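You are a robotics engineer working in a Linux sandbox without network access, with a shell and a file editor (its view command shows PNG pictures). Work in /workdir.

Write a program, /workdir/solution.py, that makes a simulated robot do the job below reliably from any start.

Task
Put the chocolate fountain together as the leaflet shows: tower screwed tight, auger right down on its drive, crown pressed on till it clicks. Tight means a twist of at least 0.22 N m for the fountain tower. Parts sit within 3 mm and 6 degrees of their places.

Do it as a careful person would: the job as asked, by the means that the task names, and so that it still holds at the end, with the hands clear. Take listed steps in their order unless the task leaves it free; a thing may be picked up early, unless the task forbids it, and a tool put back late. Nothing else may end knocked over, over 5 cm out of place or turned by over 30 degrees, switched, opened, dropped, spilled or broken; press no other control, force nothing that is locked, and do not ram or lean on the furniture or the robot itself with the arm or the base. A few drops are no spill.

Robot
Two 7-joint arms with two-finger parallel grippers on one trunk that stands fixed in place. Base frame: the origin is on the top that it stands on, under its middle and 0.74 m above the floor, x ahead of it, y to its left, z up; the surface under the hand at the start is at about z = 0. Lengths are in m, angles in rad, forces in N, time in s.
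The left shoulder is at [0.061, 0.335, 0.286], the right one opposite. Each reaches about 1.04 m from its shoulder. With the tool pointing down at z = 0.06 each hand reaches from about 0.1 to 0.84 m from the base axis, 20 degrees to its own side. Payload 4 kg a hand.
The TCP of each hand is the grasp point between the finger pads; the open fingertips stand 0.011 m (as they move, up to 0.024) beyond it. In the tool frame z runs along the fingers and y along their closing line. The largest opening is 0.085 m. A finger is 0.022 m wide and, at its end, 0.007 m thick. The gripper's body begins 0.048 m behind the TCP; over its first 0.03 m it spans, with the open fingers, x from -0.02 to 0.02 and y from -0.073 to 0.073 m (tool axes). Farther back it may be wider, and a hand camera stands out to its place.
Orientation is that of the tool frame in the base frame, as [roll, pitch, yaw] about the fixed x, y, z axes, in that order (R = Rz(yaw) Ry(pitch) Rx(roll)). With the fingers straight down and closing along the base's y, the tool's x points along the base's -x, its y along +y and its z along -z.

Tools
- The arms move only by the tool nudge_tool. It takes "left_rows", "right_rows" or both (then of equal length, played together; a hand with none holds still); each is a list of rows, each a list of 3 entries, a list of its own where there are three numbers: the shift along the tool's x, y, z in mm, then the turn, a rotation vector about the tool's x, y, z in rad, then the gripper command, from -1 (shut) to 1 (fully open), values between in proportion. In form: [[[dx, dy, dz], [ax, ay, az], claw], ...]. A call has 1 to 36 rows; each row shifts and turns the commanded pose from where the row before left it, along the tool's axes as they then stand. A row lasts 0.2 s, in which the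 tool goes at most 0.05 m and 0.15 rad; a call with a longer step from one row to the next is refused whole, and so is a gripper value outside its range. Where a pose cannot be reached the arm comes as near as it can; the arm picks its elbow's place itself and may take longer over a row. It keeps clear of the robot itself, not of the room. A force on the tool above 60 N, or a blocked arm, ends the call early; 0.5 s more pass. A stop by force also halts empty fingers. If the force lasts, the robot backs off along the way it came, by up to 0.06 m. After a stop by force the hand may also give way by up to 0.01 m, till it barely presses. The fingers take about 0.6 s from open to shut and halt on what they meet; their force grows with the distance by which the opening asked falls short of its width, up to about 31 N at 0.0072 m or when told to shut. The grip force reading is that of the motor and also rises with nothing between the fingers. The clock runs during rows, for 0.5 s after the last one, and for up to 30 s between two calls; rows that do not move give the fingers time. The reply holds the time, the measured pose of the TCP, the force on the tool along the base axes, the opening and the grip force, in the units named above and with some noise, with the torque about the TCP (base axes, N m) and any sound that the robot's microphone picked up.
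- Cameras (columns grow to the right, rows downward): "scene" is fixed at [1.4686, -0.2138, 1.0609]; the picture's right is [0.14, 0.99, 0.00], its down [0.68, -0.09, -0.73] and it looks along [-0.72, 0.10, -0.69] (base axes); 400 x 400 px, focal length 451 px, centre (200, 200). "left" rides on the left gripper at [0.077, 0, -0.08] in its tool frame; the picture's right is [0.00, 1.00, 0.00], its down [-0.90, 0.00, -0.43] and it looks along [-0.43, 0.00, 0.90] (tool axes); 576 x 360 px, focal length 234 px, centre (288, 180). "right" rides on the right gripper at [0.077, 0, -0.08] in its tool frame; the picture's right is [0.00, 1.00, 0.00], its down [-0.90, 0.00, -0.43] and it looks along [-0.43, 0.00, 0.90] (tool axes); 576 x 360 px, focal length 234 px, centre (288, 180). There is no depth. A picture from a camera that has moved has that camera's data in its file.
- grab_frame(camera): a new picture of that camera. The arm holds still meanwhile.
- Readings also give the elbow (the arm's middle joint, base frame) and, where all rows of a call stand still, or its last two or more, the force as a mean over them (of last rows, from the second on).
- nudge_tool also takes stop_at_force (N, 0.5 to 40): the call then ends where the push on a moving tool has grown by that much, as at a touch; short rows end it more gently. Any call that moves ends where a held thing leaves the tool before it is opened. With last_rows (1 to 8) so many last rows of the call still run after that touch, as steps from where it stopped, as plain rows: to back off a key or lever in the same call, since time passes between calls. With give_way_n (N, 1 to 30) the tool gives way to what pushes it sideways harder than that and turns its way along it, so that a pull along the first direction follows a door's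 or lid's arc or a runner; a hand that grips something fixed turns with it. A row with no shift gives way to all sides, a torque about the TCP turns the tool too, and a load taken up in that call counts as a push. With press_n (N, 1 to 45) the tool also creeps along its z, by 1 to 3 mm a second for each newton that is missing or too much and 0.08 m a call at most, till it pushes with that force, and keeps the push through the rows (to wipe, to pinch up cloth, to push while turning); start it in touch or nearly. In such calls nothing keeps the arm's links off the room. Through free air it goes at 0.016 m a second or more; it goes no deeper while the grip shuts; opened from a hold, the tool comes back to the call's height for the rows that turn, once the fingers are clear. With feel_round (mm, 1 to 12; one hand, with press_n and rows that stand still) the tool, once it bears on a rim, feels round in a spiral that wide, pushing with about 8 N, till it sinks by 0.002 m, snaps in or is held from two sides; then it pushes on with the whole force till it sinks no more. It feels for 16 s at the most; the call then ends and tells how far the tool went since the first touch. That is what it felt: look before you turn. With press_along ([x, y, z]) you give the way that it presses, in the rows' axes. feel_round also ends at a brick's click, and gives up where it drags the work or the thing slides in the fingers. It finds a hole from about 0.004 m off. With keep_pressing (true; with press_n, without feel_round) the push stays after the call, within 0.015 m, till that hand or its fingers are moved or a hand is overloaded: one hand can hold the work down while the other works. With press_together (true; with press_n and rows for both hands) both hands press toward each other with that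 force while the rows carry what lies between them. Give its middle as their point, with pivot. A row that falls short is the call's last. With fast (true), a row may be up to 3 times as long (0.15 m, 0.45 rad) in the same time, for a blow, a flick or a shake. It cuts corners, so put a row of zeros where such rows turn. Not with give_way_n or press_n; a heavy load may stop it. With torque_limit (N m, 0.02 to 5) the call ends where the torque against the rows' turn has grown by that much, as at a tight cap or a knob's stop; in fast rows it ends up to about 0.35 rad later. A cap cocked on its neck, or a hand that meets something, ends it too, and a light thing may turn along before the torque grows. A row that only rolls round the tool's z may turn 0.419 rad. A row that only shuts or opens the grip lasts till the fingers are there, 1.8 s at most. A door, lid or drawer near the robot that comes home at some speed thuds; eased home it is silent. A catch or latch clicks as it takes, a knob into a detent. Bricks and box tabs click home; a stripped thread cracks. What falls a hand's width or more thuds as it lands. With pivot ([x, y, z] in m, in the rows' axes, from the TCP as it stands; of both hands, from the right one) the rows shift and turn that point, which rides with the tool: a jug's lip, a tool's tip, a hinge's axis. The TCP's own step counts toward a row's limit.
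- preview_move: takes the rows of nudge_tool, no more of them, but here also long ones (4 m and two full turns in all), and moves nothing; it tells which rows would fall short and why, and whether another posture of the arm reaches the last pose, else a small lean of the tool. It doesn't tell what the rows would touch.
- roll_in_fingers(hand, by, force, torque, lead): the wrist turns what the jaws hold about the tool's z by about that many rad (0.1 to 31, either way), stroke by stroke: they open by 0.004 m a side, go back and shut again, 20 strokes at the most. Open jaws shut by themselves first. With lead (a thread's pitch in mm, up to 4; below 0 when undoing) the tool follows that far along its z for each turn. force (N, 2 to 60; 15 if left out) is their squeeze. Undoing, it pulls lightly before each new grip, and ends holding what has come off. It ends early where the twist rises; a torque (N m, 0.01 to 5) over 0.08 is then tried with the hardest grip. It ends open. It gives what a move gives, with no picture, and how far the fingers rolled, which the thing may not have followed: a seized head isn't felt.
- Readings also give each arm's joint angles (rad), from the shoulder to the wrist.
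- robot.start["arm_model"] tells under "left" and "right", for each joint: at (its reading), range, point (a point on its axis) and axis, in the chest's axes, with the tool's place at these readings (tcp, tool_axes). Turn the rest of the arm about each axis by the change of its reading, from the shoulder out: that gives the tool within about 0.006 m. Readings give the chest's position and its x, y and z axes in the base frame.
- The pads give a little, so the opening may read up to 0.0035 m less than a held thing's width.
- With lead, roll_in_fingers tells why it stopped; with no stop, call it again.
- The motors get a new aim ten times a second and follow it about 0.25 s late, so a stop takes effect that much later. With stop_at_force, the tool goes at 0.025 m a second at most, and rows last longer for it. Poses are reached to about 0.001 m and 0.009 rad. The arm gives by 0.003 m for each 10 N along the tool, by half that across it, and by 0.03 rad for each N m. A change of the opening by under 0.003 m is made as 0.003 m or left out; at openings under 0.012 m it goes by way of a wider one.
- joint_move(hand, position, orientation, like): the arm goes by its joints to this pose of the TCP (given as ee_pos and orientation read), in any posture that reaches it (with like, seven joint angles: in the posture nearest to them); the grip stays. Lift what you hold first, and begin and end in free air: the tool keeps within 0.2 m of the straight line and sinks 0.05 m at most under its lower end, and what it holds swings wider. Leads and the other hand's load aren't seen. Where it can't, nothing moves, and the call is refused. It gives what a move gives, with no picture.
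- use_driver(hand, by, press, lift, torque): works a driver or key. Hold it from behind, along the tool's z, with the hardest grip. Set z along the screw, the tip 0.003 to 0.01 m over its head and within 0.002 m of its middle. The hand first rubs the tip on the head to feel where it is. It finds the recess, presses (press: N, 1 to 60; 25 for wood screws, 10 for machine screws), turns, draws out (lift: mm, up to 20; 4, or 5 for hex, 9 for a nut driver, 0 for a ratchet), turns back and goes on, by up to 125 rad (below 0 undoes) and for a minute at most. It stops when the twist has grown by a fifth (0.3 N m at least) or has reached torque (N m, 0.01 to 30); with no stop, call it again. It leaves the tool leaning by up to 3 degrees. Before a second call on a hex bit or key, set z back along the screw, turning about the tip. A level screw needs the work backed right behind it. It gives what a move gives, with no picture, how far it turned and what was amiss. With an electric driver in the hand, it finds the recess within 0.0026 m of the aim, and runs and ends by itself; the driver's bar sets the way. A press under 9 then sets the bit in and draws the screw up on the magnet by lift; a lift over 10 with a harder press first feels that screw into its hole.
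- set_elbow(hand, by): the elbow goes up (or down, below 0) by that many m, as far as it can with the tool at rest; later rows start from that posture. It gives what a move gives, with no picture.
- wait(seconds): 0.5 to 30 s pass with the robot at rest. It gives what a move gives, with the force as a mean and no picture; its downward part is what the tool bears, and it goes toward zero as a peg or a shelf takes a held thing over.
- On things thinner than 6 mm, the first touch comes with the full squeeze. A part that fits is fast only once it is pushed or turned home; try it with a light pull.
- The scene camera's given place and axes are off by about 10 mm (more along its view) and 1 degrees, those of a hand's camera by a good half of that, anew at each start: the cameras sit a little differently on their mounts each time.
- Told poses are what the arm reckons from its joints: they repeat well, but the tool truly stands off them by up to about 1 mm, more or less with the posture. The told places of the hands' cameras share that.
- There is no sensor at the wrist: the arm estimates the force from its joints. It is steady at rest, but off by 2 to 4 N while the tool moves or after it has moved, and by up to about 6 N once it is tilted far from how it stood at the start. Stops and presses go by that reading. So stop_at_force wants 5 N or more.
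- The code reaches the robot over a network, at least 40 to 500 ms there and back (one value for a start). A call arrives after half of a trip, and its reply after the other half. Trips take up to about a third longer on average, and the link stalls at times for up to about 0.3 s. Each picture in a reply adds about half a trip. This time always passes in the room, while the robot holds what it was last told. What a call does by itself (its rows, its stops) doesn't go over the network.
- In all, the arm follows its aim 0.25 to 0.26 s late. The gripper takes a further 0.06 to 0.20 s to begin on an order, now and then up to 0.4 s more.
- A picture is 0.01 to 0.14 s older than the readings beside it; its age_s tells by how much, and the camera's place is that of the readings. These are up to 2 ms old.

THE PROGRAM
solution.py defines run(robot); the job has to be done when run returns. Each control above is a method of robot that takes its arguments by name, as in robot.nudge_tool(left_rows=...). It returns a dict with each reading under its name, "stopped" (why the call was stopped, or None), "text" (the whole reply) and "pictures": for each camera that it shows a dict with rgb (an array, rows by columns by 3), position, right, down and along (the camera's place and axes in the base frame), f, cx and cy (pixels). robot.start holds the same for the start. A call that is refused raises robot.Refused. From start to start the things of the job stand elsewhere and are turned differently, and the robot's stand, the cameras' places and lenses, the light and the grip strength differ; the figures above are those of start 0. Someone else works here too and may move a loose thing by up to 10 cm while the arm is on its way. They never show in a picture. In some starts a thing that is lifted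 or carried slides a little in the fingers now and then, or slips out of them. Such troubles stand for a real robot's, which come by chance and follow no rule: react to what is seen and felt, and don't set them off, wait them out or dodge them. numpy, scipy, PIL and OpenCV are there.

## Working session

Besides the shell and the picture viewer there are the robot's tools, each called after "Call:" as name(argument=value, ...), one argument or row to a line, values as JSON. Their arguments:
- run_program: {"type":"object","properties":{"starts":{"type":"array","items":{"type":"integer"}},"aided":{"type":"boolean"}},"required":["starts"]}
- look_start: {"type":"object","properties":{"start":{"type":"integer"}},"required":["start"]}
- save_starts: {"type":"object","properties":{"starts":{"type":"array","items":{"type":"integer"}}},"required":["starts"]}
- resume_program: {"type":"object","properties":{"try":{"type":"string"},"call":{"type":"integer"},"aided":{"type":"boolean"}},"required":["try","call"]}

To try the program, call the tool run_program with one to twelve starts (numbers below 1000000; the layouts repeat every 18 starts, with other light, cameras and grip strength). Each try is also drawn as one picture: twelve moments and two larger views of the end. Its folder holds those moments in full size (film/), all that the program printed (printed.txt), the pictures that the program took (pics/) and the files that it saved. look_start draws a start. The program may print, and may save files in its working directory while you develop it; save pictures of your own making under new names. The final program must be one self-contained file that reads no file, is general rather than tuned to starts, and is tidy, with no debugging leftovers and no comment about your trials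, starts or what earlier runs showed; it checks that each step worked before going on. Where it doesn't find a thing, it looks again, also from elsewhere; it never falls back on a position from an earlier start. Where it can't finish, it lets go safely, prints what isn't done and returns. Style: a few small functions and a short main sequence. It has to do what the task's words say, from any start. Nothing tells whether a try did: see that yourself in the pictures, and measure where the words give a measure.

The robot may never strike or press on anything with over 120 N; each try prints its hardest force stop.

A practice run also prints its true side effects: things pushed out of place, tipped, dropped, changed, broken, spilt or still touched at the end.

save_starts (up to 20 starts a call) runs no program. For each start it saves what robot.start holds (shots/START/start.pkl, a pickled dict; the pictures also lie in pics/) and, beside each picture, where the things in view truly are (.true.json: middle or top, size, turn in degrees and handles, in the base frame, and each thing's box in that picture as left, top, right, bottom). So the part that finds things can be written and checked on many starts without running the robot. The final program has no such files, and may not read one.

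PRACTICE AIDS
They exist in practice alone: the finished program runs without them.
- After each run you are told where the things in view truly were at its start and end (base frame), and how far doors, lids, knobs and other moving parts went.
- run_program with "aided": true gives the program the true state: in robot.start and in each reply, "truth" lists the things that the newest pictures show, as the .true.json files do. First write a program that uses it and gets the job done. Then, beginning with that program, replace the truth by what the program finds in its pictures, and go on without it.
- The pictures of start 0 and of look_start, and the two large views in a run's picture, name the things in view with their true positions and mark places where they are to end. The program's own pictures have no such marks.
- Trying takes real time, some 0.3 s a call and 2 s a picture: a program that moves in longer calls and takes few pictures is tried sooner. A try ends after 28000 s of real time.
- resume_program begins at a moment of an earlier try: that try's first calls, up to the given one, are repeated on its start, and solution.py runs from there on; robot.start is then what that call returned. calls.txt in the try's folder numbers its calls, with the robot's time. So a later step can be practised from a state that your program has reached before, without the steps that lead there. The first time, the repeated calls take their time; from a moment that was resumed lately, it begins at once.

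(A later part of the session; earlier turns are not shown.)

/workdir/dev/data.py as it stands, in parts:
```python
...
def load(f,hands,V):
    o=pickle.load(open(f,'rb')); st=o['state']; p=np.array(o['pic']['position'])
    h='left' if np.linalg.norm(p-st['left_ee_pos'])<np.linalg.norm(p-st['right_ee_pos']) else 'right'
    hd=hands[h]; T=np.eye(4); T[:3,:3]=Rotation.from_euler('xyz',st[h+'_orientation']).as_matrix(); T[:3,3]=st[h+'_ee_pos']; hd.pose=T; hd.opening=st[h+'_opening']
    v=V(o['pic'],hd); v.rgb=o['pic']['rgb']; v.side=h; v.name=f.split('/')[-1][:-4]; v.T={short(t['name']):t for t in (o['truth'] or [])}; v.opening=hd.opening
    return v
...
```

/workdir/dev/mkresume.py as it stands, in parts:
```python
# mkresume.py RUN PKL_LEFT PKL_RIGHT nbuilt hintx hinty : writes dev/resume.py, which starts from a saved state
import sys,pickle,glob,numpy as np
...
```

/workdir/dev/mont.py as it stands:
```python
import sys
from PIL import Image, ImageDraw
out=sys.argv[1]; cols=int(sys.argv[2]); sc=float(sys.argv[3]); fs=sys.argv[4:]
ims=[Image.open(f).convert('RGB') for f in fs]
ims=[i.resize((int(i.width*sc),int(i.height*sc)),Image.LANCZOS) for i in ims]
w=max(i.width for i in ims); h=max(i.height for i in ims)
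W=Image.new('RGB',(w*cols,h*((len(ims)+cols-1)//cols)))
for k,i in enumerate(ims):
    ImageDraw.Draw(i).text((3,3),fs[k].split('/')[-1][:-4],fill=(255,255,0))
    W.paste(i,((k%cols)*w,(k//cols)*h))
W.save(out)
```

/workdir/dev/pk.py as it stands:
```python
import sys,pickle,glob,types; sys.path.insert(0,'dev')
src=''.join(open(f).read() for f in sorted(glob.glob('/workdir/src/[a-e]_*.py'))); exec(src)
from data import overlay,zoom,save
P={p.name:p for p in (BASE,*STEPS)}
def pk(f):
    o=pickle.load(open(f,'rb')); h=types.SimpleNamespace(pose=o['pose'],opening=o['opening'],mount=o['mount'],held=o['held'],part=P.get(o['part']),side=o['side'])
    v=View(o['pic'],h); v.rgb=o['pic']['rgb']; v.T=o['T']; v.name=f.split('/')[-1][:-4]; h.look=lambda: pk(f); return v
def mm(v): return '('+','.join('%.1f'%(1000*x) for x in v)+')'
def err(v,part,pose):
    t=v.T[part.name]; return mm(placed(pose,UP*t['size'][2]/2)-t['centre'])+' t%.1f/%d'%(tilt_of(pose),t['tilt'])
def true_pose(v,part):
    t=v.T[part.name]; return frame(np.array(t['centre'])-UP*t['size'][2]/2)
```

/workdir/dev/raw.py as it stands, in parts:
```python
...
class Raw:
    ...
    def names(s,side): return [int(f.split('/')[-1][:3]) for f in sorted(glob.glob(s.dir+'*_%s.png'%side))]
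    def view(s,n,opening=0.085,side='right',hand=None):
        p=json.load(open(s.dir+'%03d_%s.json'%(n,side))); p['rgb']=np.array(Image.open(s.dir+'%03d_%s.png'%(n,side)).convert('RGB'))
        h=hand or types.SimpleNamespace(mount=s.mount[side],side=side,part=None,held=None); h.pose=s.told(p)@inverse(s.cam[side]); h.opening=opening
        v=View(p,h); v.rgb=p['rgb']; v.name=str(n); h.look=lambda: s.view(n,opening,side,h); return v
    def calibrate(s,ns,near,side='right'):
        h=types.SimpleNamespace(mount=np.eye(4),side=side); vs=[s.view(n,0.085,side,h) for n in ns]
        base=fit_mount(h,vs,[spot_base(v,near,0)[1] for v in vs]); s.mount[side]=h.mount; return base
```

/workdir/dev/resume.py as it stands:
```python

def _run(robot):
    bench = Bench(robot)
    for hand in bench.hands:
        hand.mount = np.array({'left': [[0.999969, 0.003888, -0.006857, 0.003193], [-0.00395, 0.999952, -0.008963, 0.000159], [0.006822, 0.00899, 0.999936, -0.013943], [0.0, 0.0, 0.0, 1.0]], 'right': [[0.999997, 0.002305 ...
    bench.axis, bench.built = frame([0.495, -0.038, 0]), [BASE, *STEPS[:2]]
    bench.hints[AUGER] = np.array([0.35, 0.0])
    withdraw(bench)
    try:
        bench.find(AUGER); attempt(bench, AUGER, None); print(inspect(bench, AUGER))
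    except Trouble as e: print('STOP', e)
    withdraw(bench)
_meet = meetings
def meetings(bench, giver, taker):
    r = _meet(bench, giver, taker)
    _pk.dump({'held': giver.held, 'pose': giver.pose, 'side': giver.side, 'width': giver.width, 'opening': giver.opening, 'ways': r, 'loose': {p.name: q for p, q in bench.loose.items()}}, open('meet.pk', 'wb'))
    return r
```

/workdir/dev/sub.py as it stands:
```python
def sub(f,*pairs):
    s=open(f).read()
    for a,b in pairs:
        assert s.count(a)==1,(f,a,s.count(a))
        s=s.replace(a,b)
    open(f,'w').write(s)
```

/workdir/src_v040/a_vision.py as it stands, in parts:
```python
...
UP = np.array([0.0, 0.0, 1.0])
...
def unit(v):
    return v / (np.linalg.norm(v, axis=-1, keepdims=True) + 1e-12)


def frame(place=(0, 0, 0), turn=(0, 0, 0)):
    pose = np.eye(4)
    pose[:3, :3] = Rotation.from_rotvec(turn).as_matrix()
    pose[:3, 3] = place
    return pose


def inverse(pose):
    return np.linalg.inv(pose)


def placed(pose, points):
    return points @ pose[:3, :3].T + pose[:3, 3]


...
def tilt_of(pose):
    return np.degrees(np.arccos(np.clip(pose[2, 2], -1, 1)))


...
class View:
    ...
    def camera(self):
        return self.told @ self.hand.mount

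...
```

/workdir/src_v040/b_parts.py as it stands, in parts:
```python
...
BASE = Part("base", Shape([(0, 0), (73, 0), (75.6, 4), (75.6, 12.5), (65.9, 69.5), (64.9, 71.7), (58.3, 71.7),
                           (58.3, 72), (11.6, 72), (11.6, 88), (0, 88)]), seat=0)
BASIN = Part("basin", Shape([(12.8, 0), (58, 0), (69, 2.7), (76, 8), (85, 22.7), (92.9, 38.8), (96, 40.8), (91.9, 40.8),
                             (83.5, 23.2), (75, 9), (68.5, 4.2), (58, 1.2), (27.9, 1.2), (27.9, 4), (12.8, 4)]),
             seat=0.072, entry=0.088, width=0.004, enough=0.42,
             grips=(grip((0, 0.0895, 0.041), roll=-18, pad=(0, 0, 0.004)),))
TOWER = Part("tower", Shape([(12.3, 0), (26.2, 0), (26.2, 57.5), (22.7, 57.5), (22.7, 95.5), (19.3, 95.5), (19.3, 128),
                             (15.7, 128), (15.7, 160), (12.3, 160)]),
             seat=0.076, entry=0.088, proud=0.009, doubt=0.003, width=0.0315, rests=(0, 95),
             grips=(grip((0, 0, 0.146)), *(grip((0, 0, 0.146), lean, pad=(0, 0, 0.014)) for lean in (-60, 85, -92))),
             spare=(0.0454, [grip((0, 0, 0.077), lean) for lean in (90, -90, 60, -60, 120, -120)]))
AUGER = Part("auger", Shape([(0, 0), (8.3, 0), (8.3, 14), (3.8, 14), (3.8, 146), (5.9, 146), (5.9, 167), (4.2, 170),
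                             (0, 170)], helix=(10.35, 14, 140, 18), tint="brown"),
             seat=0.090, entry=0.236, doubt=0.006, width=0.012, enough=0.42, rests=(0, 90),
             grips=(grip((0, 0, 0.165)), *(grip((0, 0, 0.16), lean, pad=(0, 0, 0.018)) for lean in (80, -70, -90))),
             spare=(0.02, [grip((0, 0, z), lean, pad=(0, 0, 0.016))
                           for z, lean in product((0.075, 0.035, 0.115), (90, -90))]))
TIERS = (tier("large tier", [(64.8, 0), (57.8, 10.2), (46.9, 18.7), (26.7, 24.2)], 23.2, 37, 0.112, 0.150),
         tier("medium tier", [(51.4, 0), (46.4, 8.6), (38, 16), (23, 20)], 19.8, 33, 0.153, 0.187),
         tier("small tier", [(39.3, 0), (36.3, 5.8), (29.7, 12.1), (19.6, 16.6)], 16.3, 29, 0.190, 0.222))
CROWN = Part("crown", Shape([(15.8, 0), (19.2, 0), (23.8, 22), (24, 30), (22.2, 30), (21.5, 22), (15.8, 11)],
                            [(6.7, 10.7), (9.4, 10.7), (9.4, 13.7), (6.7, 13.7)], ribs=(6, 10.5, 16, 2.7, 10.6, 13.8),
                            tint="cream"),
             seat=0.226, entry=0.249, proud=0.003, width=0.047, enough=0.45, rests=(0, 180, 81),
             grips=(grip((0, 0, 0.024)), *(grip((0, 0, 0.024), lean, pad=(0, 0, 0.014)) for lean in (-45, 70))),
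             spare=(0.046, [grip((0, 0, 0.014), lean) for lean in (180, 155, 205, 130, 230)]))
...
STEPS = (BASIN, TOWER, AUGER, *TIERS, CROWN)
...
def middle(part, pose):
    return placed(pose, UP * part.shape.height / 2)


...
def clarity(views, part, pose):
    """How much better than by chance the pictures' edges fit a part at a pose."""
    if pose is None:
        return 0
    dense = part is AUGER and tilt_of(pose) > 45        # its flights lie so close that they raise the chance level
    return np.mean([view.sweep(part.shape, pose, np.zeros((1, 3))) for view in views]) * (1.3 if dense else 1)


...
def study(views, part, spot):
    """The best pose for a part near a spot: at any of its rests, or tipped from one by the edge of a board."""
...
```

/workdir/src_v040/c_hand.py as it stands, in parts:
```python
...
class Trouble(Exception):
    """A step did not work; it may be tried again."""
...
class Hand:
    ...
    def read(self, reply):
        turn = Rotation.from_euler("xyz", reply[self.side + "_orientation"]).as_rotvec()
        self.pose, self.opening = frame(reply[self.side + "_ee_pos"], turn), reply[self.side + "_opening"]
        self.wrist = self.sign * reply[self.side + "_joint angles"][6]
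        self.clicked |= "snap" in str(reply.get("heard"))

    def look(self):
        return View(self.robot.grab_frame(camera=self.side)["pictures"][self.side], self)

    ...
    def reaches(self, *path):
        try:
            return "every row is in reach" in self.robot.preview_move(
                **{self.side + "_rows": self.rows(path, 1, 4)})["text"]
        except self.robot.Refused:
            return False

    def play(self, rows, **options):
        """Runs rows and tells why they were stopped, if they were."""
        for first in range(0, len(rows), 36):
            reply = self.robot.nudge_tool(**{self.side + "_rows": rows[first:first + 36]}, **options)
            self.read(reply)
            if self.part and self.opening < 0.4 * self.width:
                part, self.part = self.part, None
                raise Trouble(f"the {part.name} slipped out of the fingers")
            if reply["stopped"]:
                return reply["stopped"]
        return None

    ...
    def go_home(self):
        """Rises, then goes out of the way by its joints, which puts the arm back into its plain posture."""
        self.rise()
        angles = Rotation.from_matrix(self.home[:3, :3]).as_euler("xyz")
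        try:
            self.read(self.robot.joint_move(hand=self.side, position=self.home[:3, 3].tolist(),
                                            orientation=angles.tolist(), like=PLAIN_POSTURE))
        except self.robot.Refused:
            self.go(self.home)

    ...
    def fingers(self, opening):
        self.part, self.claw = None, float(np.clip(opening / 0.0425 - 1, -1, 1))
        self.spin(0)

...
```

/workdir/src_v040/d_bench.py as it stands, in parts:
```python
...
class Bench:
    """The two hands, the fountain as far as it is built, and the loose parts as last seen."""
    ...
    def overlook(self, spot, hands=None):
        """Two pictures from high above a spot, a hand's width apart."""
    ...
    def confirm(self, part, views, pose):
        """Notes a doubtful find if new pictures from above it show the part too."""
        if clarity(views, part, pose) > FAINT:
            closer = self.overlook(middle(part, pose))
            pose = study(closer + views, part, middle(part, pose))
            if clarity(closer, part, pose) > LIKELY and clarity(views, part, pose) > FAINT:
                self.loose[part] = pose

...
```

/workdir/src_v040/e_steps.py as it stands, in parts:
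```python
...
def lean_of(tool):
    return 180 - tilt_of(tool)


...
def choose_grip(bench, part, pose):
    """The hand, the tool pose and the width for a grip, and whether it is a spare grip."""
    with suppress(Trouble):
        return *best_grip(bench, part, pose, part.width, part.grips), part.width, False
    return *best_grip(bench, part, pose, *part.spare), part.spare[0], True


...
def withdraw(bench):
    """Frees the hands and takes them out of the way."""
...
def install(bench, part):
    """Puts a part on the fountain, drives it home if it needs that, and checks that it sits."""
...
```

Call:
run_program(
  starts=[3031,3021,3022,3025,3034,3041,3042,3043,3044,3045,3046,3047],
)

```text
start 3031: the program ran to its end; ended at 577 s after 292 calls; force stops 0; side effects: none; picture: runs/040_start3031/film.png
truly, at the start (base frame, m): chocolate fountain base middle [0.496, -0.038, 0.051], turned 156.0 degrees; fountain basin middle [0.657, -0.257, 0.029], turned 146.0 degrees; fountain auger middle [0.117, 0.117, 0.093], turned 135.0 degrees; large fountain tier middle [0.393, 0.111, 0.025], turned 134.0 degrees; medium fountain tier middle [0.255, 0.272, 0.022], turned -152.0 degrees; small fountain tier middle [0.233, -0.04, 0.023], turned -164.0 degrees; fountain tower middle [0.18, 0.06, 0.088], turned 135.0 degrees; fountain crown middle [0.206, 0.125, 0.023], turned 135.0 degrees; fountain parts board middle [0.251, 0.103, 0.011], turned 135.0 degrees
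truly, at the end (base frame, m): chocolate fountain base middle [0.496, -0.038, 0.051], turned 156.0 degrees; fountain basin middle [0.496, -0.038, 0.093], turned 169.0 degrees; fountain auger middle [0.496, -0.038, 0.175], turned 119.0 degrees; large fountain tier middle [0.496, -0.038, 0.131], turned 150.0 degrees; medium fountain tier middle [0.495, -0.038, 0.17], turned -112.0 degrees; small fountain tier middle [0.495, -0.039, 0.205], turned -133.0 degrees; fountain tower middle [0.496, -0.038, 0.156], turned 99.0 degrees; fountain crown middle [0.496, -0.038, 0.241], turned 134.0 degrees; fountain leaflet middle [0.415, -0.472, 0.133], turned 131.0 degrees
The fountain is put together.

start 3021: the program ran to its end; ended at 806 s after 320 calls; force stops 0; side effects: none; picture: runs/040_start3021/film.png
truly, at the start (base frame, m): chocolate fountain base middle [0.487, -0.066, 0.051], turned 38.0 degrees; fountain basin middle [0.658, -0.305, 0.029], turned -69.0 degrees; fountain auger middle [0.117, 0.117, 0.093], turned 135.0 degrees; large fountain tier middle [0.398, 0.136, 0.026], turned 2.0 degrees; medium fountain tier middle [0.275, 0.284, 0.021], turned 9.0 degrees; small fountain tier middle [0.245, -0.016, 0.023], turned -85.0 degrees; fountain tower middle [0.18, 0.06, 0.088], turned 135.0 degrees; fountain crown middle [0.206, 0.125, 0.023], turned 135.0 degrees; basin board middle [0.646, -0.25, 0.004], turned 123.0 degrees; fountain leaflet middle [0.426, -0.434, 0.133], turned 138.0 degrees; fountain parts board middle [0.251, 0.103, 0.011], turned 135.0 degrees
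truly, at the end (base frame, m): chocolate fountain base middle [0.487, -0.067, 0.051], turned 38.0 degrees; fountain basin middle [0.486, -0.067, 0.093], turned -51.0 degrees; fountain auger middle [0.438, 0.04, 0.011], turned 121.0 degrees; large fountain tier middle [0.398, 0.136, 0.026], turned 2.0 degrees; medium fountain tier middle [0.275, 0.284, 0.021], turned 9.0 degrees; small fountain tier middle [0.245, -0.016, 0.023], turned -85.0 degrees; fountain tower middle [0.487, -0.067, 0.156], turned 118.0 degrees; fountain crown middle [0.206, 0.125, 0.023], turned 135.0 degrees; fountain leaflet middle [0.426, -0.434, 0.133], turned 138.0 degrees
the auger slipped out of the fingers
Stopped: the auger is nowhere to be seen. Not done: auger, large tier, medium tier, small tier, crown

start 3022: the program ran to its end; ended at 640 s after 300 calls; force stops 0; side effects: none; picture: runs/040_start3022/film.png
truly, at the start (base frame, m): chocolate fountain base middle [0.494, -0.039, 0.051], turned 104.0 degrees; fountain basin middle [0.643, -0.299, 0.029], turned -47.0 degrees; fountain auger middle [0.123, 0.115, 0.093], turned 135.0 degrees; large fountain tier middle [0.384, 0.116, 0.027], turned -140.0 degrees; medium fountain tier middle [0.246, 0.27, 0.022], turned -12.0 degrees; small fountain tier middle [0.24, -0.027, 0.023], turned -163.0 degrees; fountain tower middle [0.187, 0.058, 0.088], turned 135.0 degrees; fountain crown middle [0.213, 0.123, 0.023], turned 135.0 degrees; fountain parts board middle [0.258, 0.1, 0.011], turned 135.0 degrees
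truly, at the end (base frame, m): chocolate fountain base middle [0.494, -0.039, 0.051], turned 104.0 degrees; fountain basin middle [0.493, -0.038, 0.093], turned -23.0 degrees; fountain auger middle [0.493, -0.039, 0.175], turned 126.0 degrees; large fountain tier middle [0.493, -0.039, 0.131], turned -130.0 degrees; medium fountain tier middle [0.493, -0.038, 0.17], turned 3.0 degrees; small fountain tier middle [0.493, -0.039, 0.205], turned -128.0 degrees; fountain tower middle [0.494, -0.039, 0.156], turned 101.0 degrees; fountain crown middle [0.494, -0.039, 0.241], turned 132.0 degrees; fountain leaflet middle [0.475, -0.499, 0.133], turned 136.0 degrees
the left hand did not arrive: stopped in row 3 (left hand): the held thing left the tool; the commanded pose is now the measured one
The fountain is put together.

start 3025: the program ran to its end; ended at 565 s after 270 calls; force stops 0; side effects: none; picture: runs/040_start3025/film.png
truly, at the start (base frame, m): chocolate fountain base middle [0.502, -0.04, 0.051], turned -145.0 degrees; fountain basin middle [0.664, -0.313, 0.029], turned 33.0 degrees; fountain auger middle [0.117, 0.117, 0.093], turned 135.0 degrees; large fountain tier middle [0.336, 0.091, 0.027], turned 135.0 degrees; medium fountain tier middle [0.288, 0.265, 0.023], turned -102.0 degrees; small fountain tier middle [0.258, -0.011, 0.023], turned 135.0 degrees; fountain tower middle [0.18, 0.06, 0.088], turned 135.0 degrees; fountain crown middle [0.206, 0.125, 0.023], turned 135.0 degrees; basin board middle [0.632, -0.283, 0.004], turned 141.0 degrees; fountain parts board middle [0.251, 0.103, 0.011], turned 135.0 degrees; fountain leaflet middle [0.411, -0.458, 0.133], turned 127.0 degrees
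truly, at the end (base frame, m): chocolate fountain base middle [0.502, -0.039, 0.051], turned -146.0 degrees; fountain basin middle [0.503, -0.04, 0.093], turned 72.0 degrees; fountain auger middle [0.502, -0.039, 0.175], turned 133.0 degrees; large fountain tier middle [0.502, -0.039, 0.131], turned 161.0 degrees; medium fountain tier middle [0.501, -0.039, 0.17], turned -80.0 degrees; small fountain tier middle [0.501, -0.04, 0.205], turned 166.0 degrees; fountain tower middle [0.502, -0.039, 0.156], turned 104.0 degrees; fountain crown middle [0.502, -0.039, 0.241], turned 134.0 degrees; fountain leaflet middle [0.411, -0.458, 0.133], turned 127.0 degrees
The fountain is put together.

start 3034: the program ran to its end; ended at 656 s after 298 calls; force stops 0; side effects: none; picture: runs/040_start3034/film.png
truly, at the start (base frame, m): chocolate fountain base middle [0.456, -0.039, 0.051], turned 126.0 degrees; fountain basin middle [0.643, -0.24, 0.029], turned -138.0 degrees; fountain auger middle [0.117, 0.187, 0.093], turned 135.0 degrees; large fountain tier middle [0.393, 0.194, 0.026], turned 176.0 degrees; medium fountain tier middle [0.23, 0.34, 0.022], turned 64.0 degrees; small fountain tier middle [0.286, 0.092, 0.023], turned -49.0 degrees; fountain tower middle [0.18, 0.131, 0.088], turned 135.0 degrees; fountain crown middle [0.206, 0.196, 0.023], turned 135.0 degrees; fountain parts board middle [0.251, 0.173, 0.011], turned 135.0 degrees; basin board middle [0.632, -0.182, 0.004], turned 136.0 degrees; fountain leaflet middle [0.399, -0.38, 0.133], turned 132.0 degrees
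truly, at the end (base frame, m): chocolate fountain base middle [0.456, -0.039, 0.051], turned 126.0 degrees; fountain basin middle [0.456, -0.039, 0.093], turned -125.0 degrees; fountain auger middle [0.456, -0.039, 0.175], turned 141.0 degrees; large fountain tier middle [0.456, -0.039, 0.131], turned 176.0 degrees; medium fountain tier middle [0.456, -0.038, 0.17], turned 70.0 degrees; small fountain tier middle [0.455, -0.038, 0.205], turned -33.0 degrees; fountain tower middle [0.456, -0.039, 0.156], turned 116.0 degrees; fountain crown middle [0.456, -0.039, 0.241], turned 119.0 degrees; fountain leaflet middle [0.399, -0.38, 0.133], turned 132.0 degrees
The fountain is put together.

start 3041: the program ran to its end; ended at 756 s after 359 calls; force stops 0; side effects: none; picture: runs/040_start3041/film.png
truly, at the start (base frame, m): chocolate fountain base middle [0.488, -0.058, 0.051], turned 142.0 degrees; fountain basin middle [0.667, -0.327, 0.029], turned -48.0 degrees; fountain auger middle [0.114, 0.11, 0.093], turned 136.0 degrees; large fountain tier middle [0.377, 0.11, 0.027], turned 107.0 degrees; medium fountain tier middle [0.185, 0.265, 0.022], turned 56.0 degrees; small fountain tier middle [0.259, -0.014, 0.023], turned 136.0 degrees; fountain tower middle [0.179, 0.055, 0.088], turned 136.0 degrees; fountain crown middle [0.203, 0.121, 0.023], turned 136.0 degrees; fountain parts board middle [0.249, 0.099, 0.011], turned 136.0 degrees; basin board middle [0.656, -0.293, 0.004], turned 125.0 degrees; fountain leaflet middle [0.439, -0.465, 0.133], turned 134.0 degrees
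truly, at the end (base frame, m): chocolate fountain base middle [0.488, -0.058, 0.051], turned 142.0 degrees; fountain basin middle [0.488, -0.057, 0.093], turned -32.0 degrees; fountain auger middle [0.488, -0.058, 0.175], turned 122.0 degrees; large fountain tier middle [0.488, -0.058, 0.131], turned 131.0 degrees; medium fountain tier middle [0.488, -0.058, 0.17], turned 90.0 degrees; small fountain tier middle [0.488, -0.059, 0.205], turned 162.0 degrees; fountain tower middle [0.488, -0.058, 0.156], turned 115.0 degrees; fountain crown middle [0.488, -0.058, 0.241], turned 131.0 degrees; fountain leaflet middle [0.439, -0.465, 0.133], turned 134.0 degrees
the medium tier slipped out of the fingers
the left hand did not arrive: stopped in row 4 (left hand): the held thing left the tool; the commanded pose is now the measured one
The fountain is put together.

start 3042: the program ran to its end; ended at 686 s after 359 calls; force stops 0; side effects: none; picture: runs/040_start3042/film.png
truly, at the start (base frame, m): chocolate fountain base middle [0.433, -0.094, 0.051], turned 127.0 degrees; fountain basin middle [0.697, -0.305, 0.029], turned 166.0 degrees; fountain auger middle [0.11, 0.093, 0.093], turned 143.0 degrees; large fountain tier middle [0.363, 0.113, 0.027], turned 163.0 degrees; medium fountain tier middle [0.23, 0.248, 0.024], turned -90.0 degrees; small fountain tier middle [0.244, -0.025, 0.023], turned 71.0 degrees; fountain tower middle [0.181, 0.047, 0.088], turned 143.0 degrees; fountain crown middle [0.197, 0.115, 0.023], turned 143.0 degrees; fountain parts board middle [0.245, 0.099, 0.011], turned 143.0 degrees
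truly, at the end (base frame, m): chocolate fountain base middle [0.433, -0.094, 0.051], turned 127.0 degrees; fountain basin middle [0.433, -0.094, 0.093], turned 177.0 degrees; fountain auger middle [0.433, -0.094, 0.175], turned 131.0 degrees; large fountain tier middle [0.433, -0.094, 0.131], turned 171.0 degrees; medium fountain tier middle [0.433, -0.094, 0.17], turned -47.0 degrees; small fountain tier middle [0.433, -0.095, 0.205], turned 94.0 degrees; fountain tower middle [0.433, -0.094, 0.156], turned 147.0 degrees; fountain crown middle [0.433, -0.094, 0.241], turned 117.0 degrees; fountain leaflet middle [0.467, -0.501, 0.133], turned 142.0 degrees
the tower slipped out of the fingers
the tower slipped out of the fingers
the medium tier slipped out of the fingers
The fountain is put together.

start 3043: the program ran to its end; ended at 533 s after 270 calls; force stops 0; side effects: none; picture: runs/040_start3043/film.png
truly, at the start (base frame, m): chocolate fountain base middle [0.502, -0.04, 0.051], turned -145.0 degrees; fountain basin middle [0.664, -0.313, 0.029], turned 33.0 degrees; fountain auger middle [0.117, 0.117, 0.093], turned 135.0 degrees; large fountain tier middle [0.336, 0.091, 0.027], turned 135.0 degrees; medium fountain tier middle [0.288, 0.265, 0.023], turned -102.0 degrees; small fountain tier middle [0.258, -0.011, 0.023], turned 135.0 degrees; fountain tower middle [0.18, 0.06, 0.088], turned 135.0 degrees; fountain crown middle [0.206, 0.125, 0.023], turned 135.0 degrees; basin board middle [0.632, -0.283, 0.004], turned 141.0 degrees; fountain parts board middle [0.251, 0.103, 0.011], turned 135.0 degrees; fountain leaflet middle [0.411, -0.458, 0.133], turned 127.0 degrees
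truly, at the end (base frame, m): chocolate fountain base middle [0.503, -0.04, 0.051], turned -146.0 degrees; fountain basin middle [0.504, -0.039, 0.093], turned 73.0 degrees; fountain auger middle [0.503, -0.04, 0.175], turned 131.0 degrees; large fountain tier middle [0.502, -0.039, 0.131], turned 154.0 degrees; medium fountain tier middle [0.502, -0.039, 0.17], turned -87.0 degrees; small fountain tier middle [0.503, -0.039, 0.205], turned 167.0 degrees; fountain tower middle [0.503, -0.04, 0.156], turned 95.0 degrees; fountain leaflet middle [0.411, -0.458, 0.133], turned 127.0 degrees
The fountain is put together.

start 3044: the program ran to its end; ended at 603 s after 297 calls; force stops 0; side effects: none; picture: runs/040_start3044/film.png
truly, at the start (base frame, m): chocolate fountain base middle [0.389, -0.141, 0.051], turned -139.0 degrees; fountain basin middle [0.606, -0.329, 0.029], turned 141.0 degrees; fountain auger middle [0.081, 0.081, 0.093], turned 135.0 degrees; large fountain tier middle [0.325, 0.062, 0.027], turned -34.0 degrees; medium fountain tier middle [0.26, 0.232, 0.022], turned 17.0 degrees; small fountain tier middle [0.223, -0.046, 0.023], turned 135.0 degrees; fountain tower middle [0.145, 0.025, 0.088], turned 135.0 degrees; fountain crown middle [0.17, 0.09, 0.023], turned 135.0 degrees; fountain parts board middle [0.216, 0.067, 0.011], turned 135.0 degrees
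truly, at the end (base frame, m): chocolate fountain base middle [0.388, -0.141, 0.051], turned -140.0 degrees; fountain basin middle [0.389, -0.14, 0.093], turned 141.0 degrees; fountain auger middle [0.388, -0.141, 0.175], turned 121.0 degrees; large fountain tier middle [0.389, -0.14, 0.131], turned -21.0 degrees; medium fountain tier middle [0.388, -0.141, 0.17], turned 32.0 degrees; small fountain tier middle [0.388, -0.141, 0.205], turned 154.0 degrees; fountain tower middle [0.388, -0.141, 0.156], turned 108.0 degrees; fountain crown middle [0.388, -0.141, 0.241], turned 120.0 degrees; fountain leaflet middle [0.394, -0.53, 0.133], turned 144.0 degrees
the large tier slipped out of the fingers
The fountain is put together.

start 3045: the program ran to its end; ended at 660 s after 313 calls; force stops 0; side effects: none; picture: runs/040_start3045/film.png
truly, at the start (base frame, m): chocolate fountain base middle [0.455, -0.093, 0.051], turned 112.0 degrees; fountain basin middle [0.702, -0.314, 0.029], turned -32.0 degrees; fountain auger middle [0.109, 0.097, 0.093], turned 142.0 degrees; large fountain tier middle [0.329, 0.097, 0.027], turned 142.0 degrees; medium fountain tier middle [0.227, 0.23, 0.025], turned 124.0 degrees; small fountain tier middle [0.264, -0.013, 0.023], turned 142.0 degrees; fountain tower middle [0.178, 0.048, 0.088], turned 142.0 degrees; fountain crown middle [0.196, 0.115, 0.023], turned 142.0 degrees; fountain leaflet middle [0.434, -0.435, 0.133], turned 135.0 degrees; fountain parts board middle [0.244, 0.098, 0.011], turned 142.0 degrees; basin board middle [0.656, -0.294, 0.004], turned 145.0 degrees
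truly, at the end (base frame, m): chocolate fountain base middle [0.455, -0.093, 0.051], turned 112.0 degrees; fountain basin middle [0.455, -0.093, 0.093], turned -18.0 degrees; fountain auger middle [0.454, -0.093, 0.175], turned 126.0 degrees; large fountain tier middle [0.454, -0.092, 0.131], turned 165.0 degrees; medium fountain tier middle [0.455, -0.092, 0.17], turned 147.0 degrees; small fountain tier middle [0.454, -0.093, 0.205], turned 166.0 degrees; fountain tower middle [0.455, -0.093, 0.156], turned 119.0 degrees; fountain crown middle [0.455, -0.093, 0.241], turned 134.0 degrees; fountain leaflet middle [0.434, -0.435, 0.133], turned 135.0 degrees
The fountain is put together.

start 3046: the program ran to its end; ended at 712 s after 300 calls; force stops 0; side effects: none; picture: runs/040_start3046/film.png
truly, at the start (base frame, m): chocolate fountain base middle [0.446, -0.087, 0.051], turned -161.0 degrees; fountain basin middle [0.697, -0.301, 0.029], turned 4.0 degrees; fountain auger middle [0.113, 0.108, 0.093], turned 135.0 degrees; large fountain tier middle [0.357, 0.094, 0.027], turned 43.0 degrees; medium fountain tier middle [0.277, 0.251, 0.024], turned -58.0 degrees; small fountain tier middle [0.254, -0.02, 0.023], turned 135.0 degrees; fountain tower middle [0.179, 0.031, 0.032], turned -168.0 degrees; fountain crown middle [0.203, 0.116, 0.023], turned 135.0 degrees; fountain parts board middle [0.248, 0.093, 0.011], turned 135.0 degrees
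truly, at the end (base frame, m): chocolate fountain base middle [0.446, -0.087, 0.051], turned -161.0 degrees; fountain basin middle [0.446, -0.087, 0.093], turned 8.0 degrees; fountain auger middle [0.446, -0.087, 0.175], turned 124.0 degrees; large fountain tier middle [0.446, -0.086, 0.131], turned 63.0 degrees; medium fountain tier middle [0.446, -0.088, 0.17], turned -43.0 degrees; small fountain tier middle [0.447, -0.087, 0.205], turned 146.0 degrees; fountain tower middle [0.446, -0.087, 0.156], turned 66.0 degrees; fountain crown middle [0.446, -0.087, 0.241], turned 132.0 degrees; fountain leaflet middle [0.408, -0.474, 0.133], turned 146.0 degrees
The fountain is put together.

start 3047: the program ran to its end; ended at 646 s after 275 calls; force stops 0; side effects: none; picture: runs/040_start3047/film.png
truly, at the start (base frame, m): chocolate fountain base middle [0.444, -0.088, 0.051], turned 143.0 degrees; fountain basin middle [0.67, -0.283, 0.029], turned -117.0 degrees; fountain auger middle [0.117, 0.117, 0.093], turned 135.0 degrees; large fountain tier middle [0.389, 0.132, 0.027], turned -175.0 degrees; medium fountain tier middle [0.236, 0.3, 0.021], turned -58.0 degrees; small fountain tier middle [0.258, -0.011, 0.023], turned 135.0 degrees; fountain tower middle [0.18, 0.06, 0.088], turned 135.0 degrees; fountain crown middle [0.206, 0.125, 0.023], turned 135.0 degrees; basin board middle [0.636, -0.272, 0.004], turned 145.0 degrees; fountain parts board middle [0.251, 0.103, 0.011], turned 135.0 degrees; fountain leaflet middle [0.446, -0.491, 0.133], turned 137.0 degrees
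truly, at the end (base frame, m): chocolate fountain base middle [0.444, -0.088, 0.051], turned 143.0 degrees; fountain basin middle [0.444, -0.086, 0.093], turned -102.0 degrees; fountain auger middle [0.444, -0.088, 0.175], turned 125.0 degrees; large fountain tier middle [0.443, -0.087, 0.131], turned -177.0 degrees; medium fountain tier middle [0.444, -0.087, 0.17], turned -43.0 degrees; small fountain tier middle [0.444, -0.087, 0.205], turned 159.0 degrees; fountain tower middle [0.444, -0.088, 0.156], turned 96.0 degrees; fountain crown middle [0.444, -0.088, 0.241], turned 119.0 degrees; fountain leaflet middle [0.446, -0.491, 0.133], turned 137.0 degrees
The fountain is put together.
```

View /workdir/runs/040_start3043/film.png

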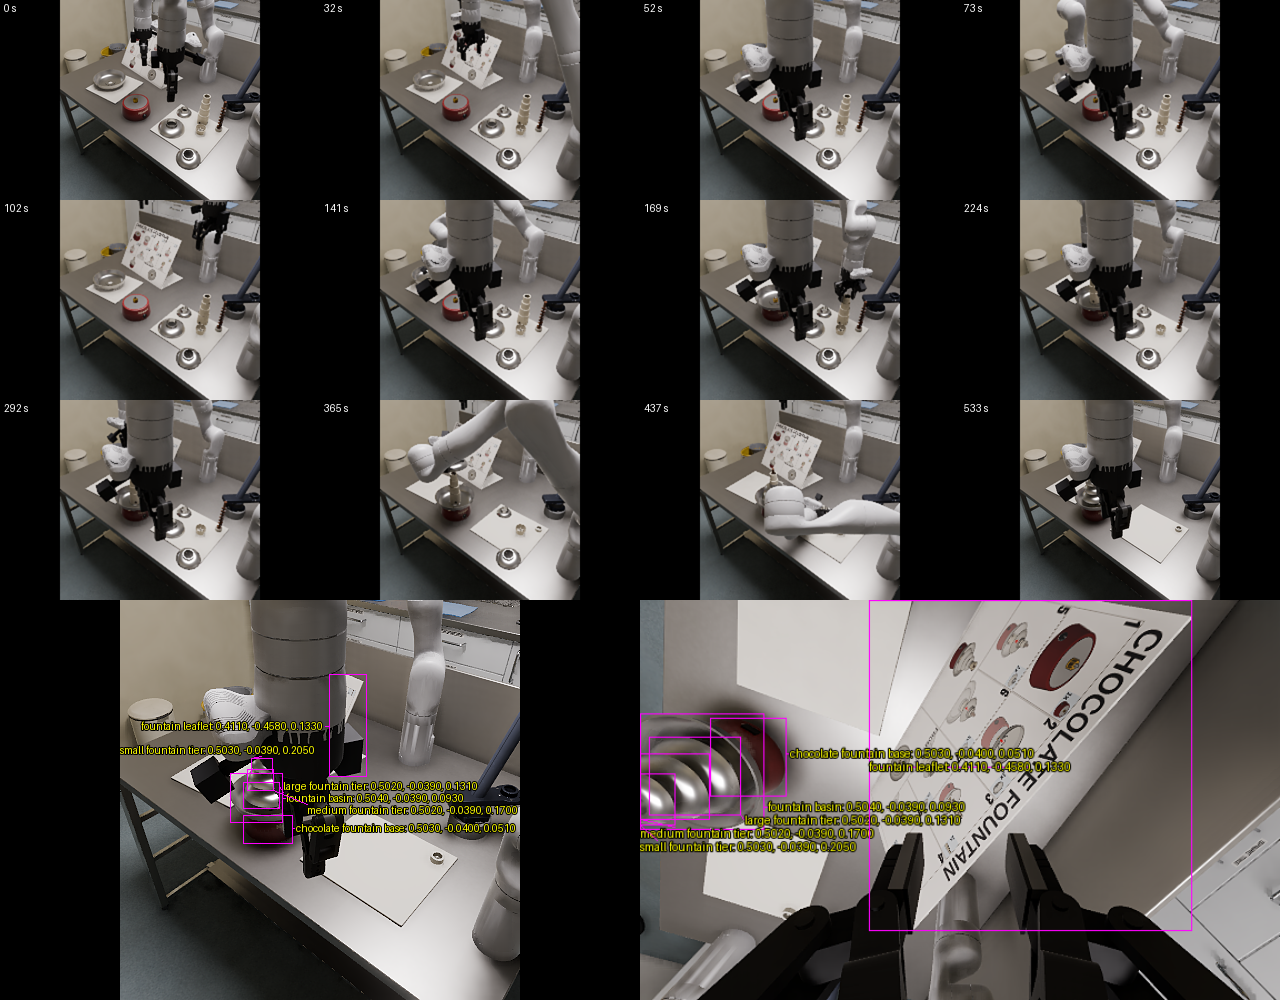

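```bash
cd /workdir; ls runs/040_start3021/pics/*.png | sed 's/.*pics.//; s/.png//' | tr '\n' ' '; python dev/mont.py v/m.png 4 0.75 $(ls runs/040_start3021/pics/*.png | tail -24 | head -16)
```

```text
000_left 000_right 000_scene 012_left 014_left 018_left 021_left 025_left 029_left 033_left 041_right 043_right 047_right 050_right 054_right 058_right 061_right 065_right 073_left 075_left 090_right 092_right 100_right 107_right 109_right 116_right 122_right 129_right 131_right 138_right 143_right 218_right 225_left 227_left 235_right 249_right 251_right 255_right 257_right 264_left 266_left 272_right 274_right 281_left 283_left 287_left 289_left 294_left 296_left 302_right 304_right 311_left 313_left 318_left 320_left 324_left 326_left 331_left 333_left 337_left 339_left 344_left 346_left 359_right 361_right 
```

View /workdir/v/m.png

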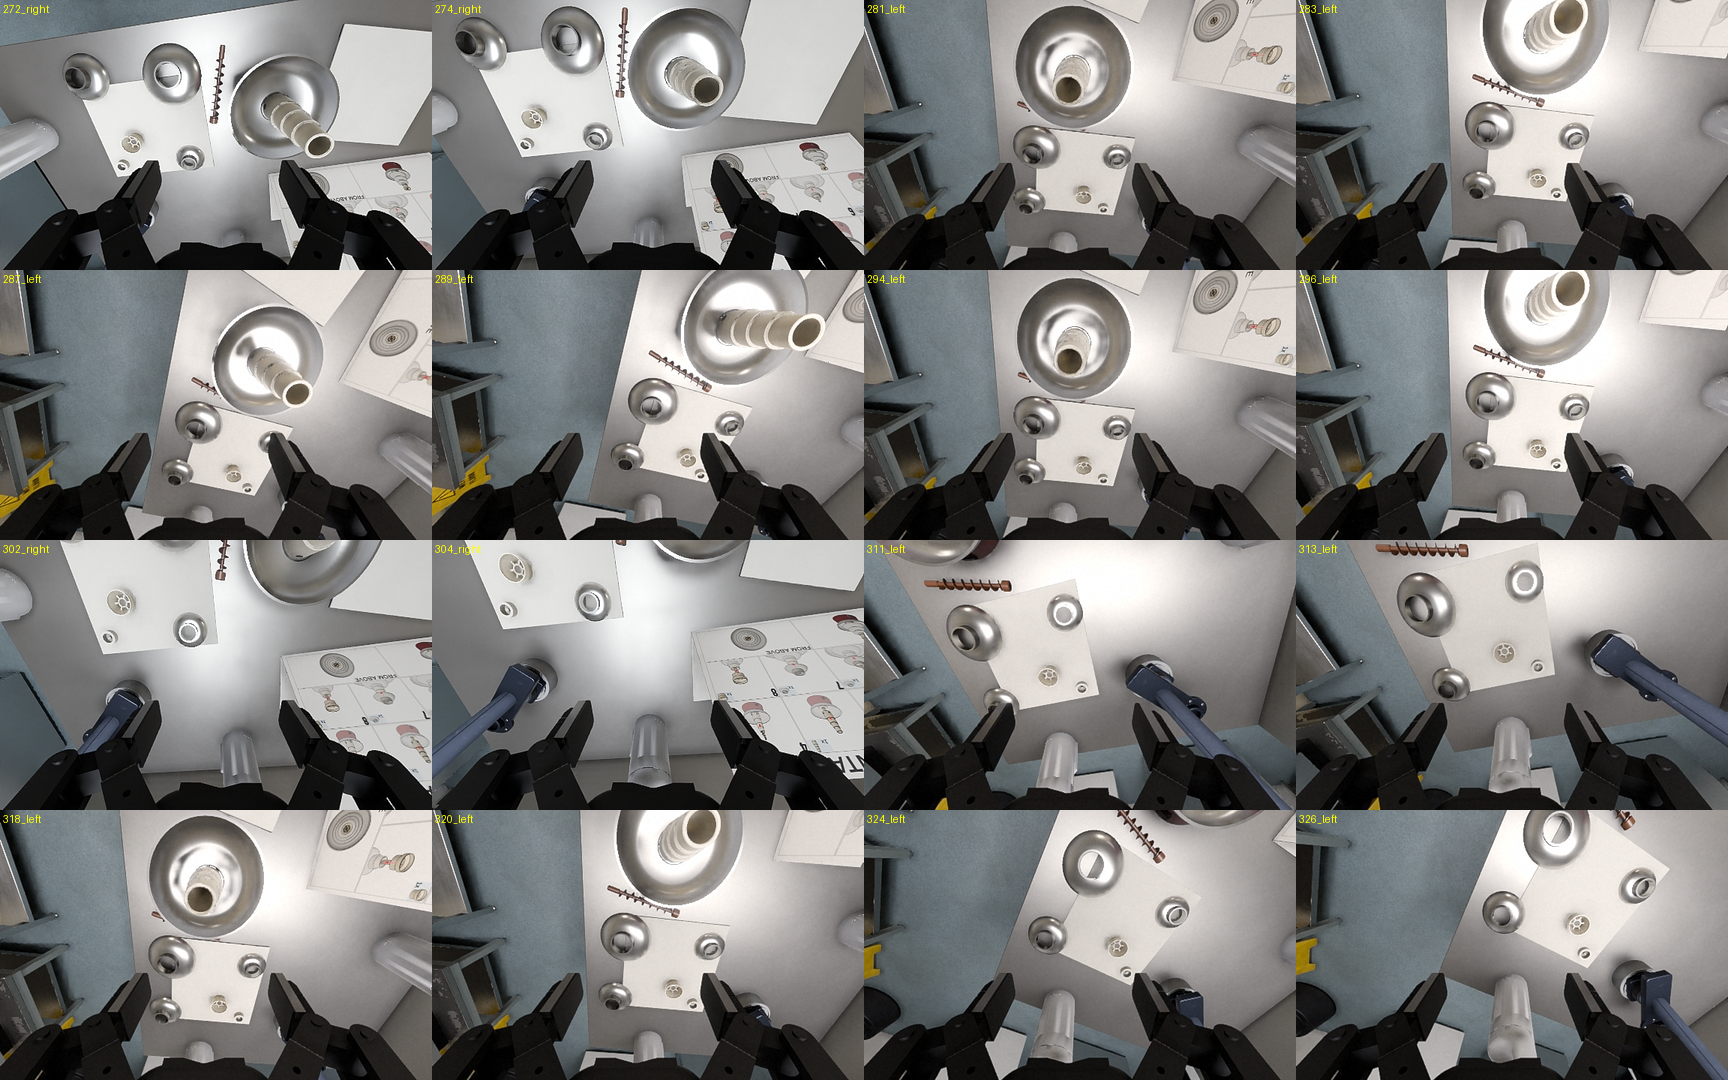

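Call:
save_starts(
  starts=[3021],
)

```text
shots/3021: start.pkl, pics/000_scene.true.json, pics/000_right.true.json, pics/000_left.true.json
```

```bash
cd /workdir; python dev/mont.py v/m.png 2 1 $(ls runs/040_start3043/pics/*.png | tail -2); cat > /tmp/d.py <<'E'
exec(open('/workdir/dev/raw.py').read())
r=Raw('040_start3021')
for side,ns in (('left',[18,21,25,29,33]),('right',[47,50,54,58,61,65])):
    base=r.calibrate(ns,[0.487,-0.066],side)
pickle.dump(r.mount,open('/tmp/m3021.pk','wb'))
vs=[r.view(274),r.view(272)]
pose=study(vs,AUGER,np.array([0.438,0.04,0])); print(mm(pose[:3,3]),mm(placed(pose,UP*0.17)),tilt_of(pose))
for side in ('right','left'):
    for n in r.names(side):
        if n>248:
            v=r.view(n,0.085,side); print(n,side[0],'cam',np.round(v.camera[:2,3],2),'%.2f'%clarity([v],AUGER,pose),end=' | ')
print()
st=pickle.load(open('shots/3021/start.pkl','rb'))
b=Bench(types.SimpleNamespace(start=st)); b.axis=frame([0.487,-0.067,0]); b.built=[BASE,BASIN,TOWER]
b.loose={TIERS[0]:frame([0.398,0.136,0.006]),TIERS[1]:frame([0.275,0.284,0.004]),TIERS[2]:frame([0.245,-0.016,0.008]),CROWN:frame([0.206,0.125,0.008]),AUGER:pose}
def fir(options,what):
    print(len(options),[(round(c,1),h.side,round(lean_of(p[1])),np.round(placed(inverse(pose),p[1][:3,3])[2],3)) for c,h,p in sorted(options,key=lambda o:o[0])[:6]]); raise Trouble('x')
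b.first_in_reach=fir
with suppress(Trouble): choose_grip(b,AUGER,pose)
pickle.dump(pose,open('/tmp/p3021.pk','wb'))
E
OMP_NUM_THREADS=1 python /tmp/d.py
```

```text
(365.0,-3.3,10.3) (511.4,83.1,10.3) 89.99996373458359
249 r cam [0.57 0.06] 0.42 | 251 r cam [ 0.55 -0.03] 0.24 | 255 r cam [0.44 0.13] 0.42 | 257 r cam [0.44 0.04] 0.50 | 272 r cam [0.49 0.08] 0.40 | 274 r cam [ 0.48 -0.  ] 0.45 | 302 r cam [ 0.35 -0.02] 0.33 | 304 r cam [ 0.34 -0.1 ] 0.04 | 359 r cam [ 0.69 -0.19] 0.03 | 361 r cam [ 0.64 -0.26] -0.01 | 264 l cam [ 0.51 -0.1 ] -0.00 | 266 l cam [ 0.5  -0.01] 0.40 | 281 l cam [ 0.51 -0.1 ] 0.03 | 283 l cam [ 0.5  -0.01] 0.32 | 287 l cam [ 0.59 -0.02] 0.18 | 289 l cam [0.57 0.06] 0.43 | 294 l cam [ 0.51 -0.1 ] -0.00 | 296 l cam [ 0.5  -0.01] 0.38 | 311 l cam [ 0.24 -0.07] 0.43 | 313 l cam [0.26 0.01] 0.53 | 318 l cam [ 0.5 -0.1] 0.01 | 320 l cam [ 0.49 -0.01] 0.38 | 324 l cam [0.41 0.16] 0.47 | 326 l cam [0.37 0.23] 0.15 | 331 l cam [ 0.51 -0.1 ] 0.02 | 333 l cam [ 0.5  -0.01] 0.38 | 337 l cam [ 0.09 -0.03] 0.28 | 339 l cam [0.14 0.04] 0.29 | 344 l cam [ 0.5 -0.1] -0.01 | 346 l cam [ 0.49 -0.01] 0.43 | 
8 [(np.float64(39.1), 'left', 10, np.float64(0.163)), (np.float64(40.2), 'left', 10, np.float64(0.163)), (np.float64(40.6), 'left', 20, np.float64(0.166)), (np.float64(40.9), 'right', 10, np.float64(0.163)), (np.float64(41.4), 'right', 10, np.float64(0.163)), (np.float64(41.7), 'left', 20, np.float64(0.166))]
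0 []
```

View /workdir/v/m.png

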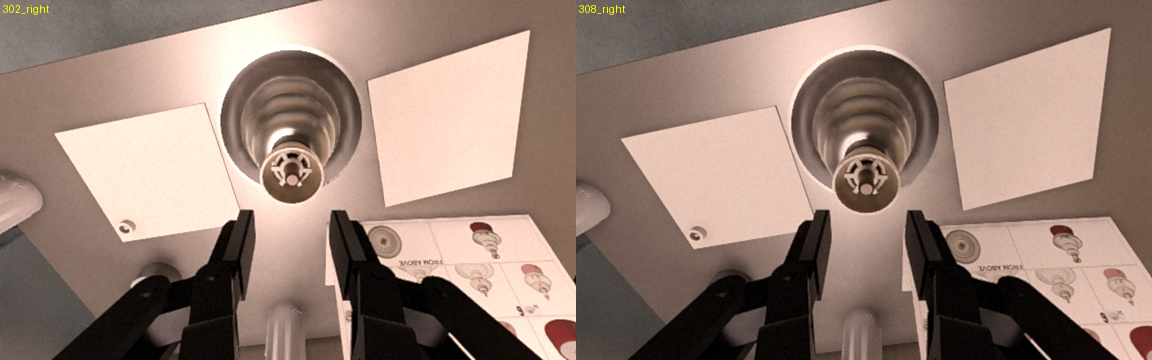

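```bash
cd /workdir; python - <<'E'
import pickle,re
exec(open('dev/sub.py').read())
sub('src/d_bench.py', ('''            closer = self.overlook(middle(part, pose))
            pose = study(closer + views, part, middle(part, pose))
''','''            spot = middle(part, pose)
            outward = (spot - self.axis[:3, 3]) * [1, 1, 0]     # the basin would hide what lies close beside it
            closer = self.overlook(spot + unit(outward) * max(0, 0.22 - np.linalg.norm(outward)))
            pose = study(closer + views, part, spot)
'''))
M={k:v.round(6).tolist() for k,v in pickle.load(open('/tmp/m3021.pk','rb')).items()}
open('dev/resume.py','w').write('''
def _run(robot):
    bench = Bench(robot)
    for hand in bench.hands:
        hand.mount = np.array(%r[hand.side]); hand.fingers(0.04)
    bench.axis, bench.built = frame([0.487, -0.067, 0]), [BASE, *STEPS[:2]]
    bench.hints[AUGER] = np.array([0.42, 0.02])
    withdraw(bench)
    try:
        install(bench, AUGER)
    except Trouble as e: print('STOP', e)
    withdraw(bench)
'''%M)
E
sh dev/build.sh resume; sed -n '190,222p' runs/040_start3021/calls.txt | sed 's/ s / /; s/nudge_tool/n/; s/preview_move/P/; s/grab_frame/LOOK/; s/joint_move/J/' | tr '\n' ';'; grep -n grab runs/040_start3021/calls.txt | sed -n '28,34p'
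```

```text
1342 solution.py
190 385.1 n;191 385.3 LOOK;192 386.8 n;193 386.9 LOOK;194 397.1 n;195 400.0 J;196 400.2 P;197 401.5 n;198 405.8 n;199 413.7 n;200 413.8 LOOK;201 417.6 n;202 418.9 n;203 420.3 n;204 420.5 P;205 424.0 n;206 425.2 n;207 426.5 n;208 427.3 n;209 430.2 J;210 430.4 P;211 434.5 n;212 436.0 n;213 436.2 LOOK;214 437.9 n;215 438.0 LOOK;216 438.5 P;217 440.6 n;218 441.5 n;219 441.6 LOOK;220 443.1 n;221 443.3 LOOK;222 473.1 n;119:119 193.0 s grab_frame
185:185 375.1 s grab_frame
191:191 385.3 s grab_frame
193:193 386.9 s grab_frame
200:200 413.8 s grab_frame
213:213 436.2 s grab_frame
215:215 438.0 s grab_frame
```

Call:
resume_program(
  try="040_start3021",
  call=209,
  aided=true,
)

```text
start 3021: the program ran to its end; ended at 707 s after 126 calls; force stops 0; side effects: none; picture: runs/042_start3021/film.png
truly, at the start (base frame, m): chocolate fountain base middle [0.487, -0.066, 0.051], turned 38.0 degrees; fountain basin middle [0.658, -0.305, 0.029], turned -69.0 degrees; fountain auger middle [0.117, 0.117, 0.093], turned 135.0 degrees; large fountain tier middle [0.398, 0.136, 0.026], turned 2.0 degrees; medium fountain tier middle [0.275, 0.284, 0.021], turned 9.0 degrees; small fountain tier middle [0.245, -0.016, 0.023], turned -85.0 degrees; fountain tower middle [0.18, 0.06, 0.088], turned 135.0 degrees; fountain crown middle [0.206, 0.125, 0.023], turned 135.0 degrees; basin board middle [0.646, -0.25, 0.004], turned 123.0 degrees; fountain leaflet middle [0.426, -0.434, 0.133], turned 138.0 degrees; fountain parts board middle [0.251, 0.103, 0.011], turned 135.0 degrees
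truly, at the end (base frame, m): chocolate fountain base middle [0.487, -0.067, 0.051], turned 38.0 degrees; fountain basin middle [0.486, -0.067, 0.093], turned -51.0 degrees; fountain auger middle [0.487, -0.067, 0.175], turned -27.0 degrees; large fountain tier middle [0.398, 0.136, 0.026], turned 2.0 degrees; medium fountain tier middle [0.275, 0.284, 0.021], turned 9.0 degrees; small fountain tier middle [0.245, -0.016, 0.023], turned -85.0 degrees; fountain tower middle [0.487, -0.067, 0.156], turned 118.0 degrees; fountain crown middle [0.206, 0.125, 0.023], turned 135.0 degrees; fountain leaflet middle [0.426, -0.434, 0.133], turned 138.0 degrees
no hand reaches the place of the auger
```

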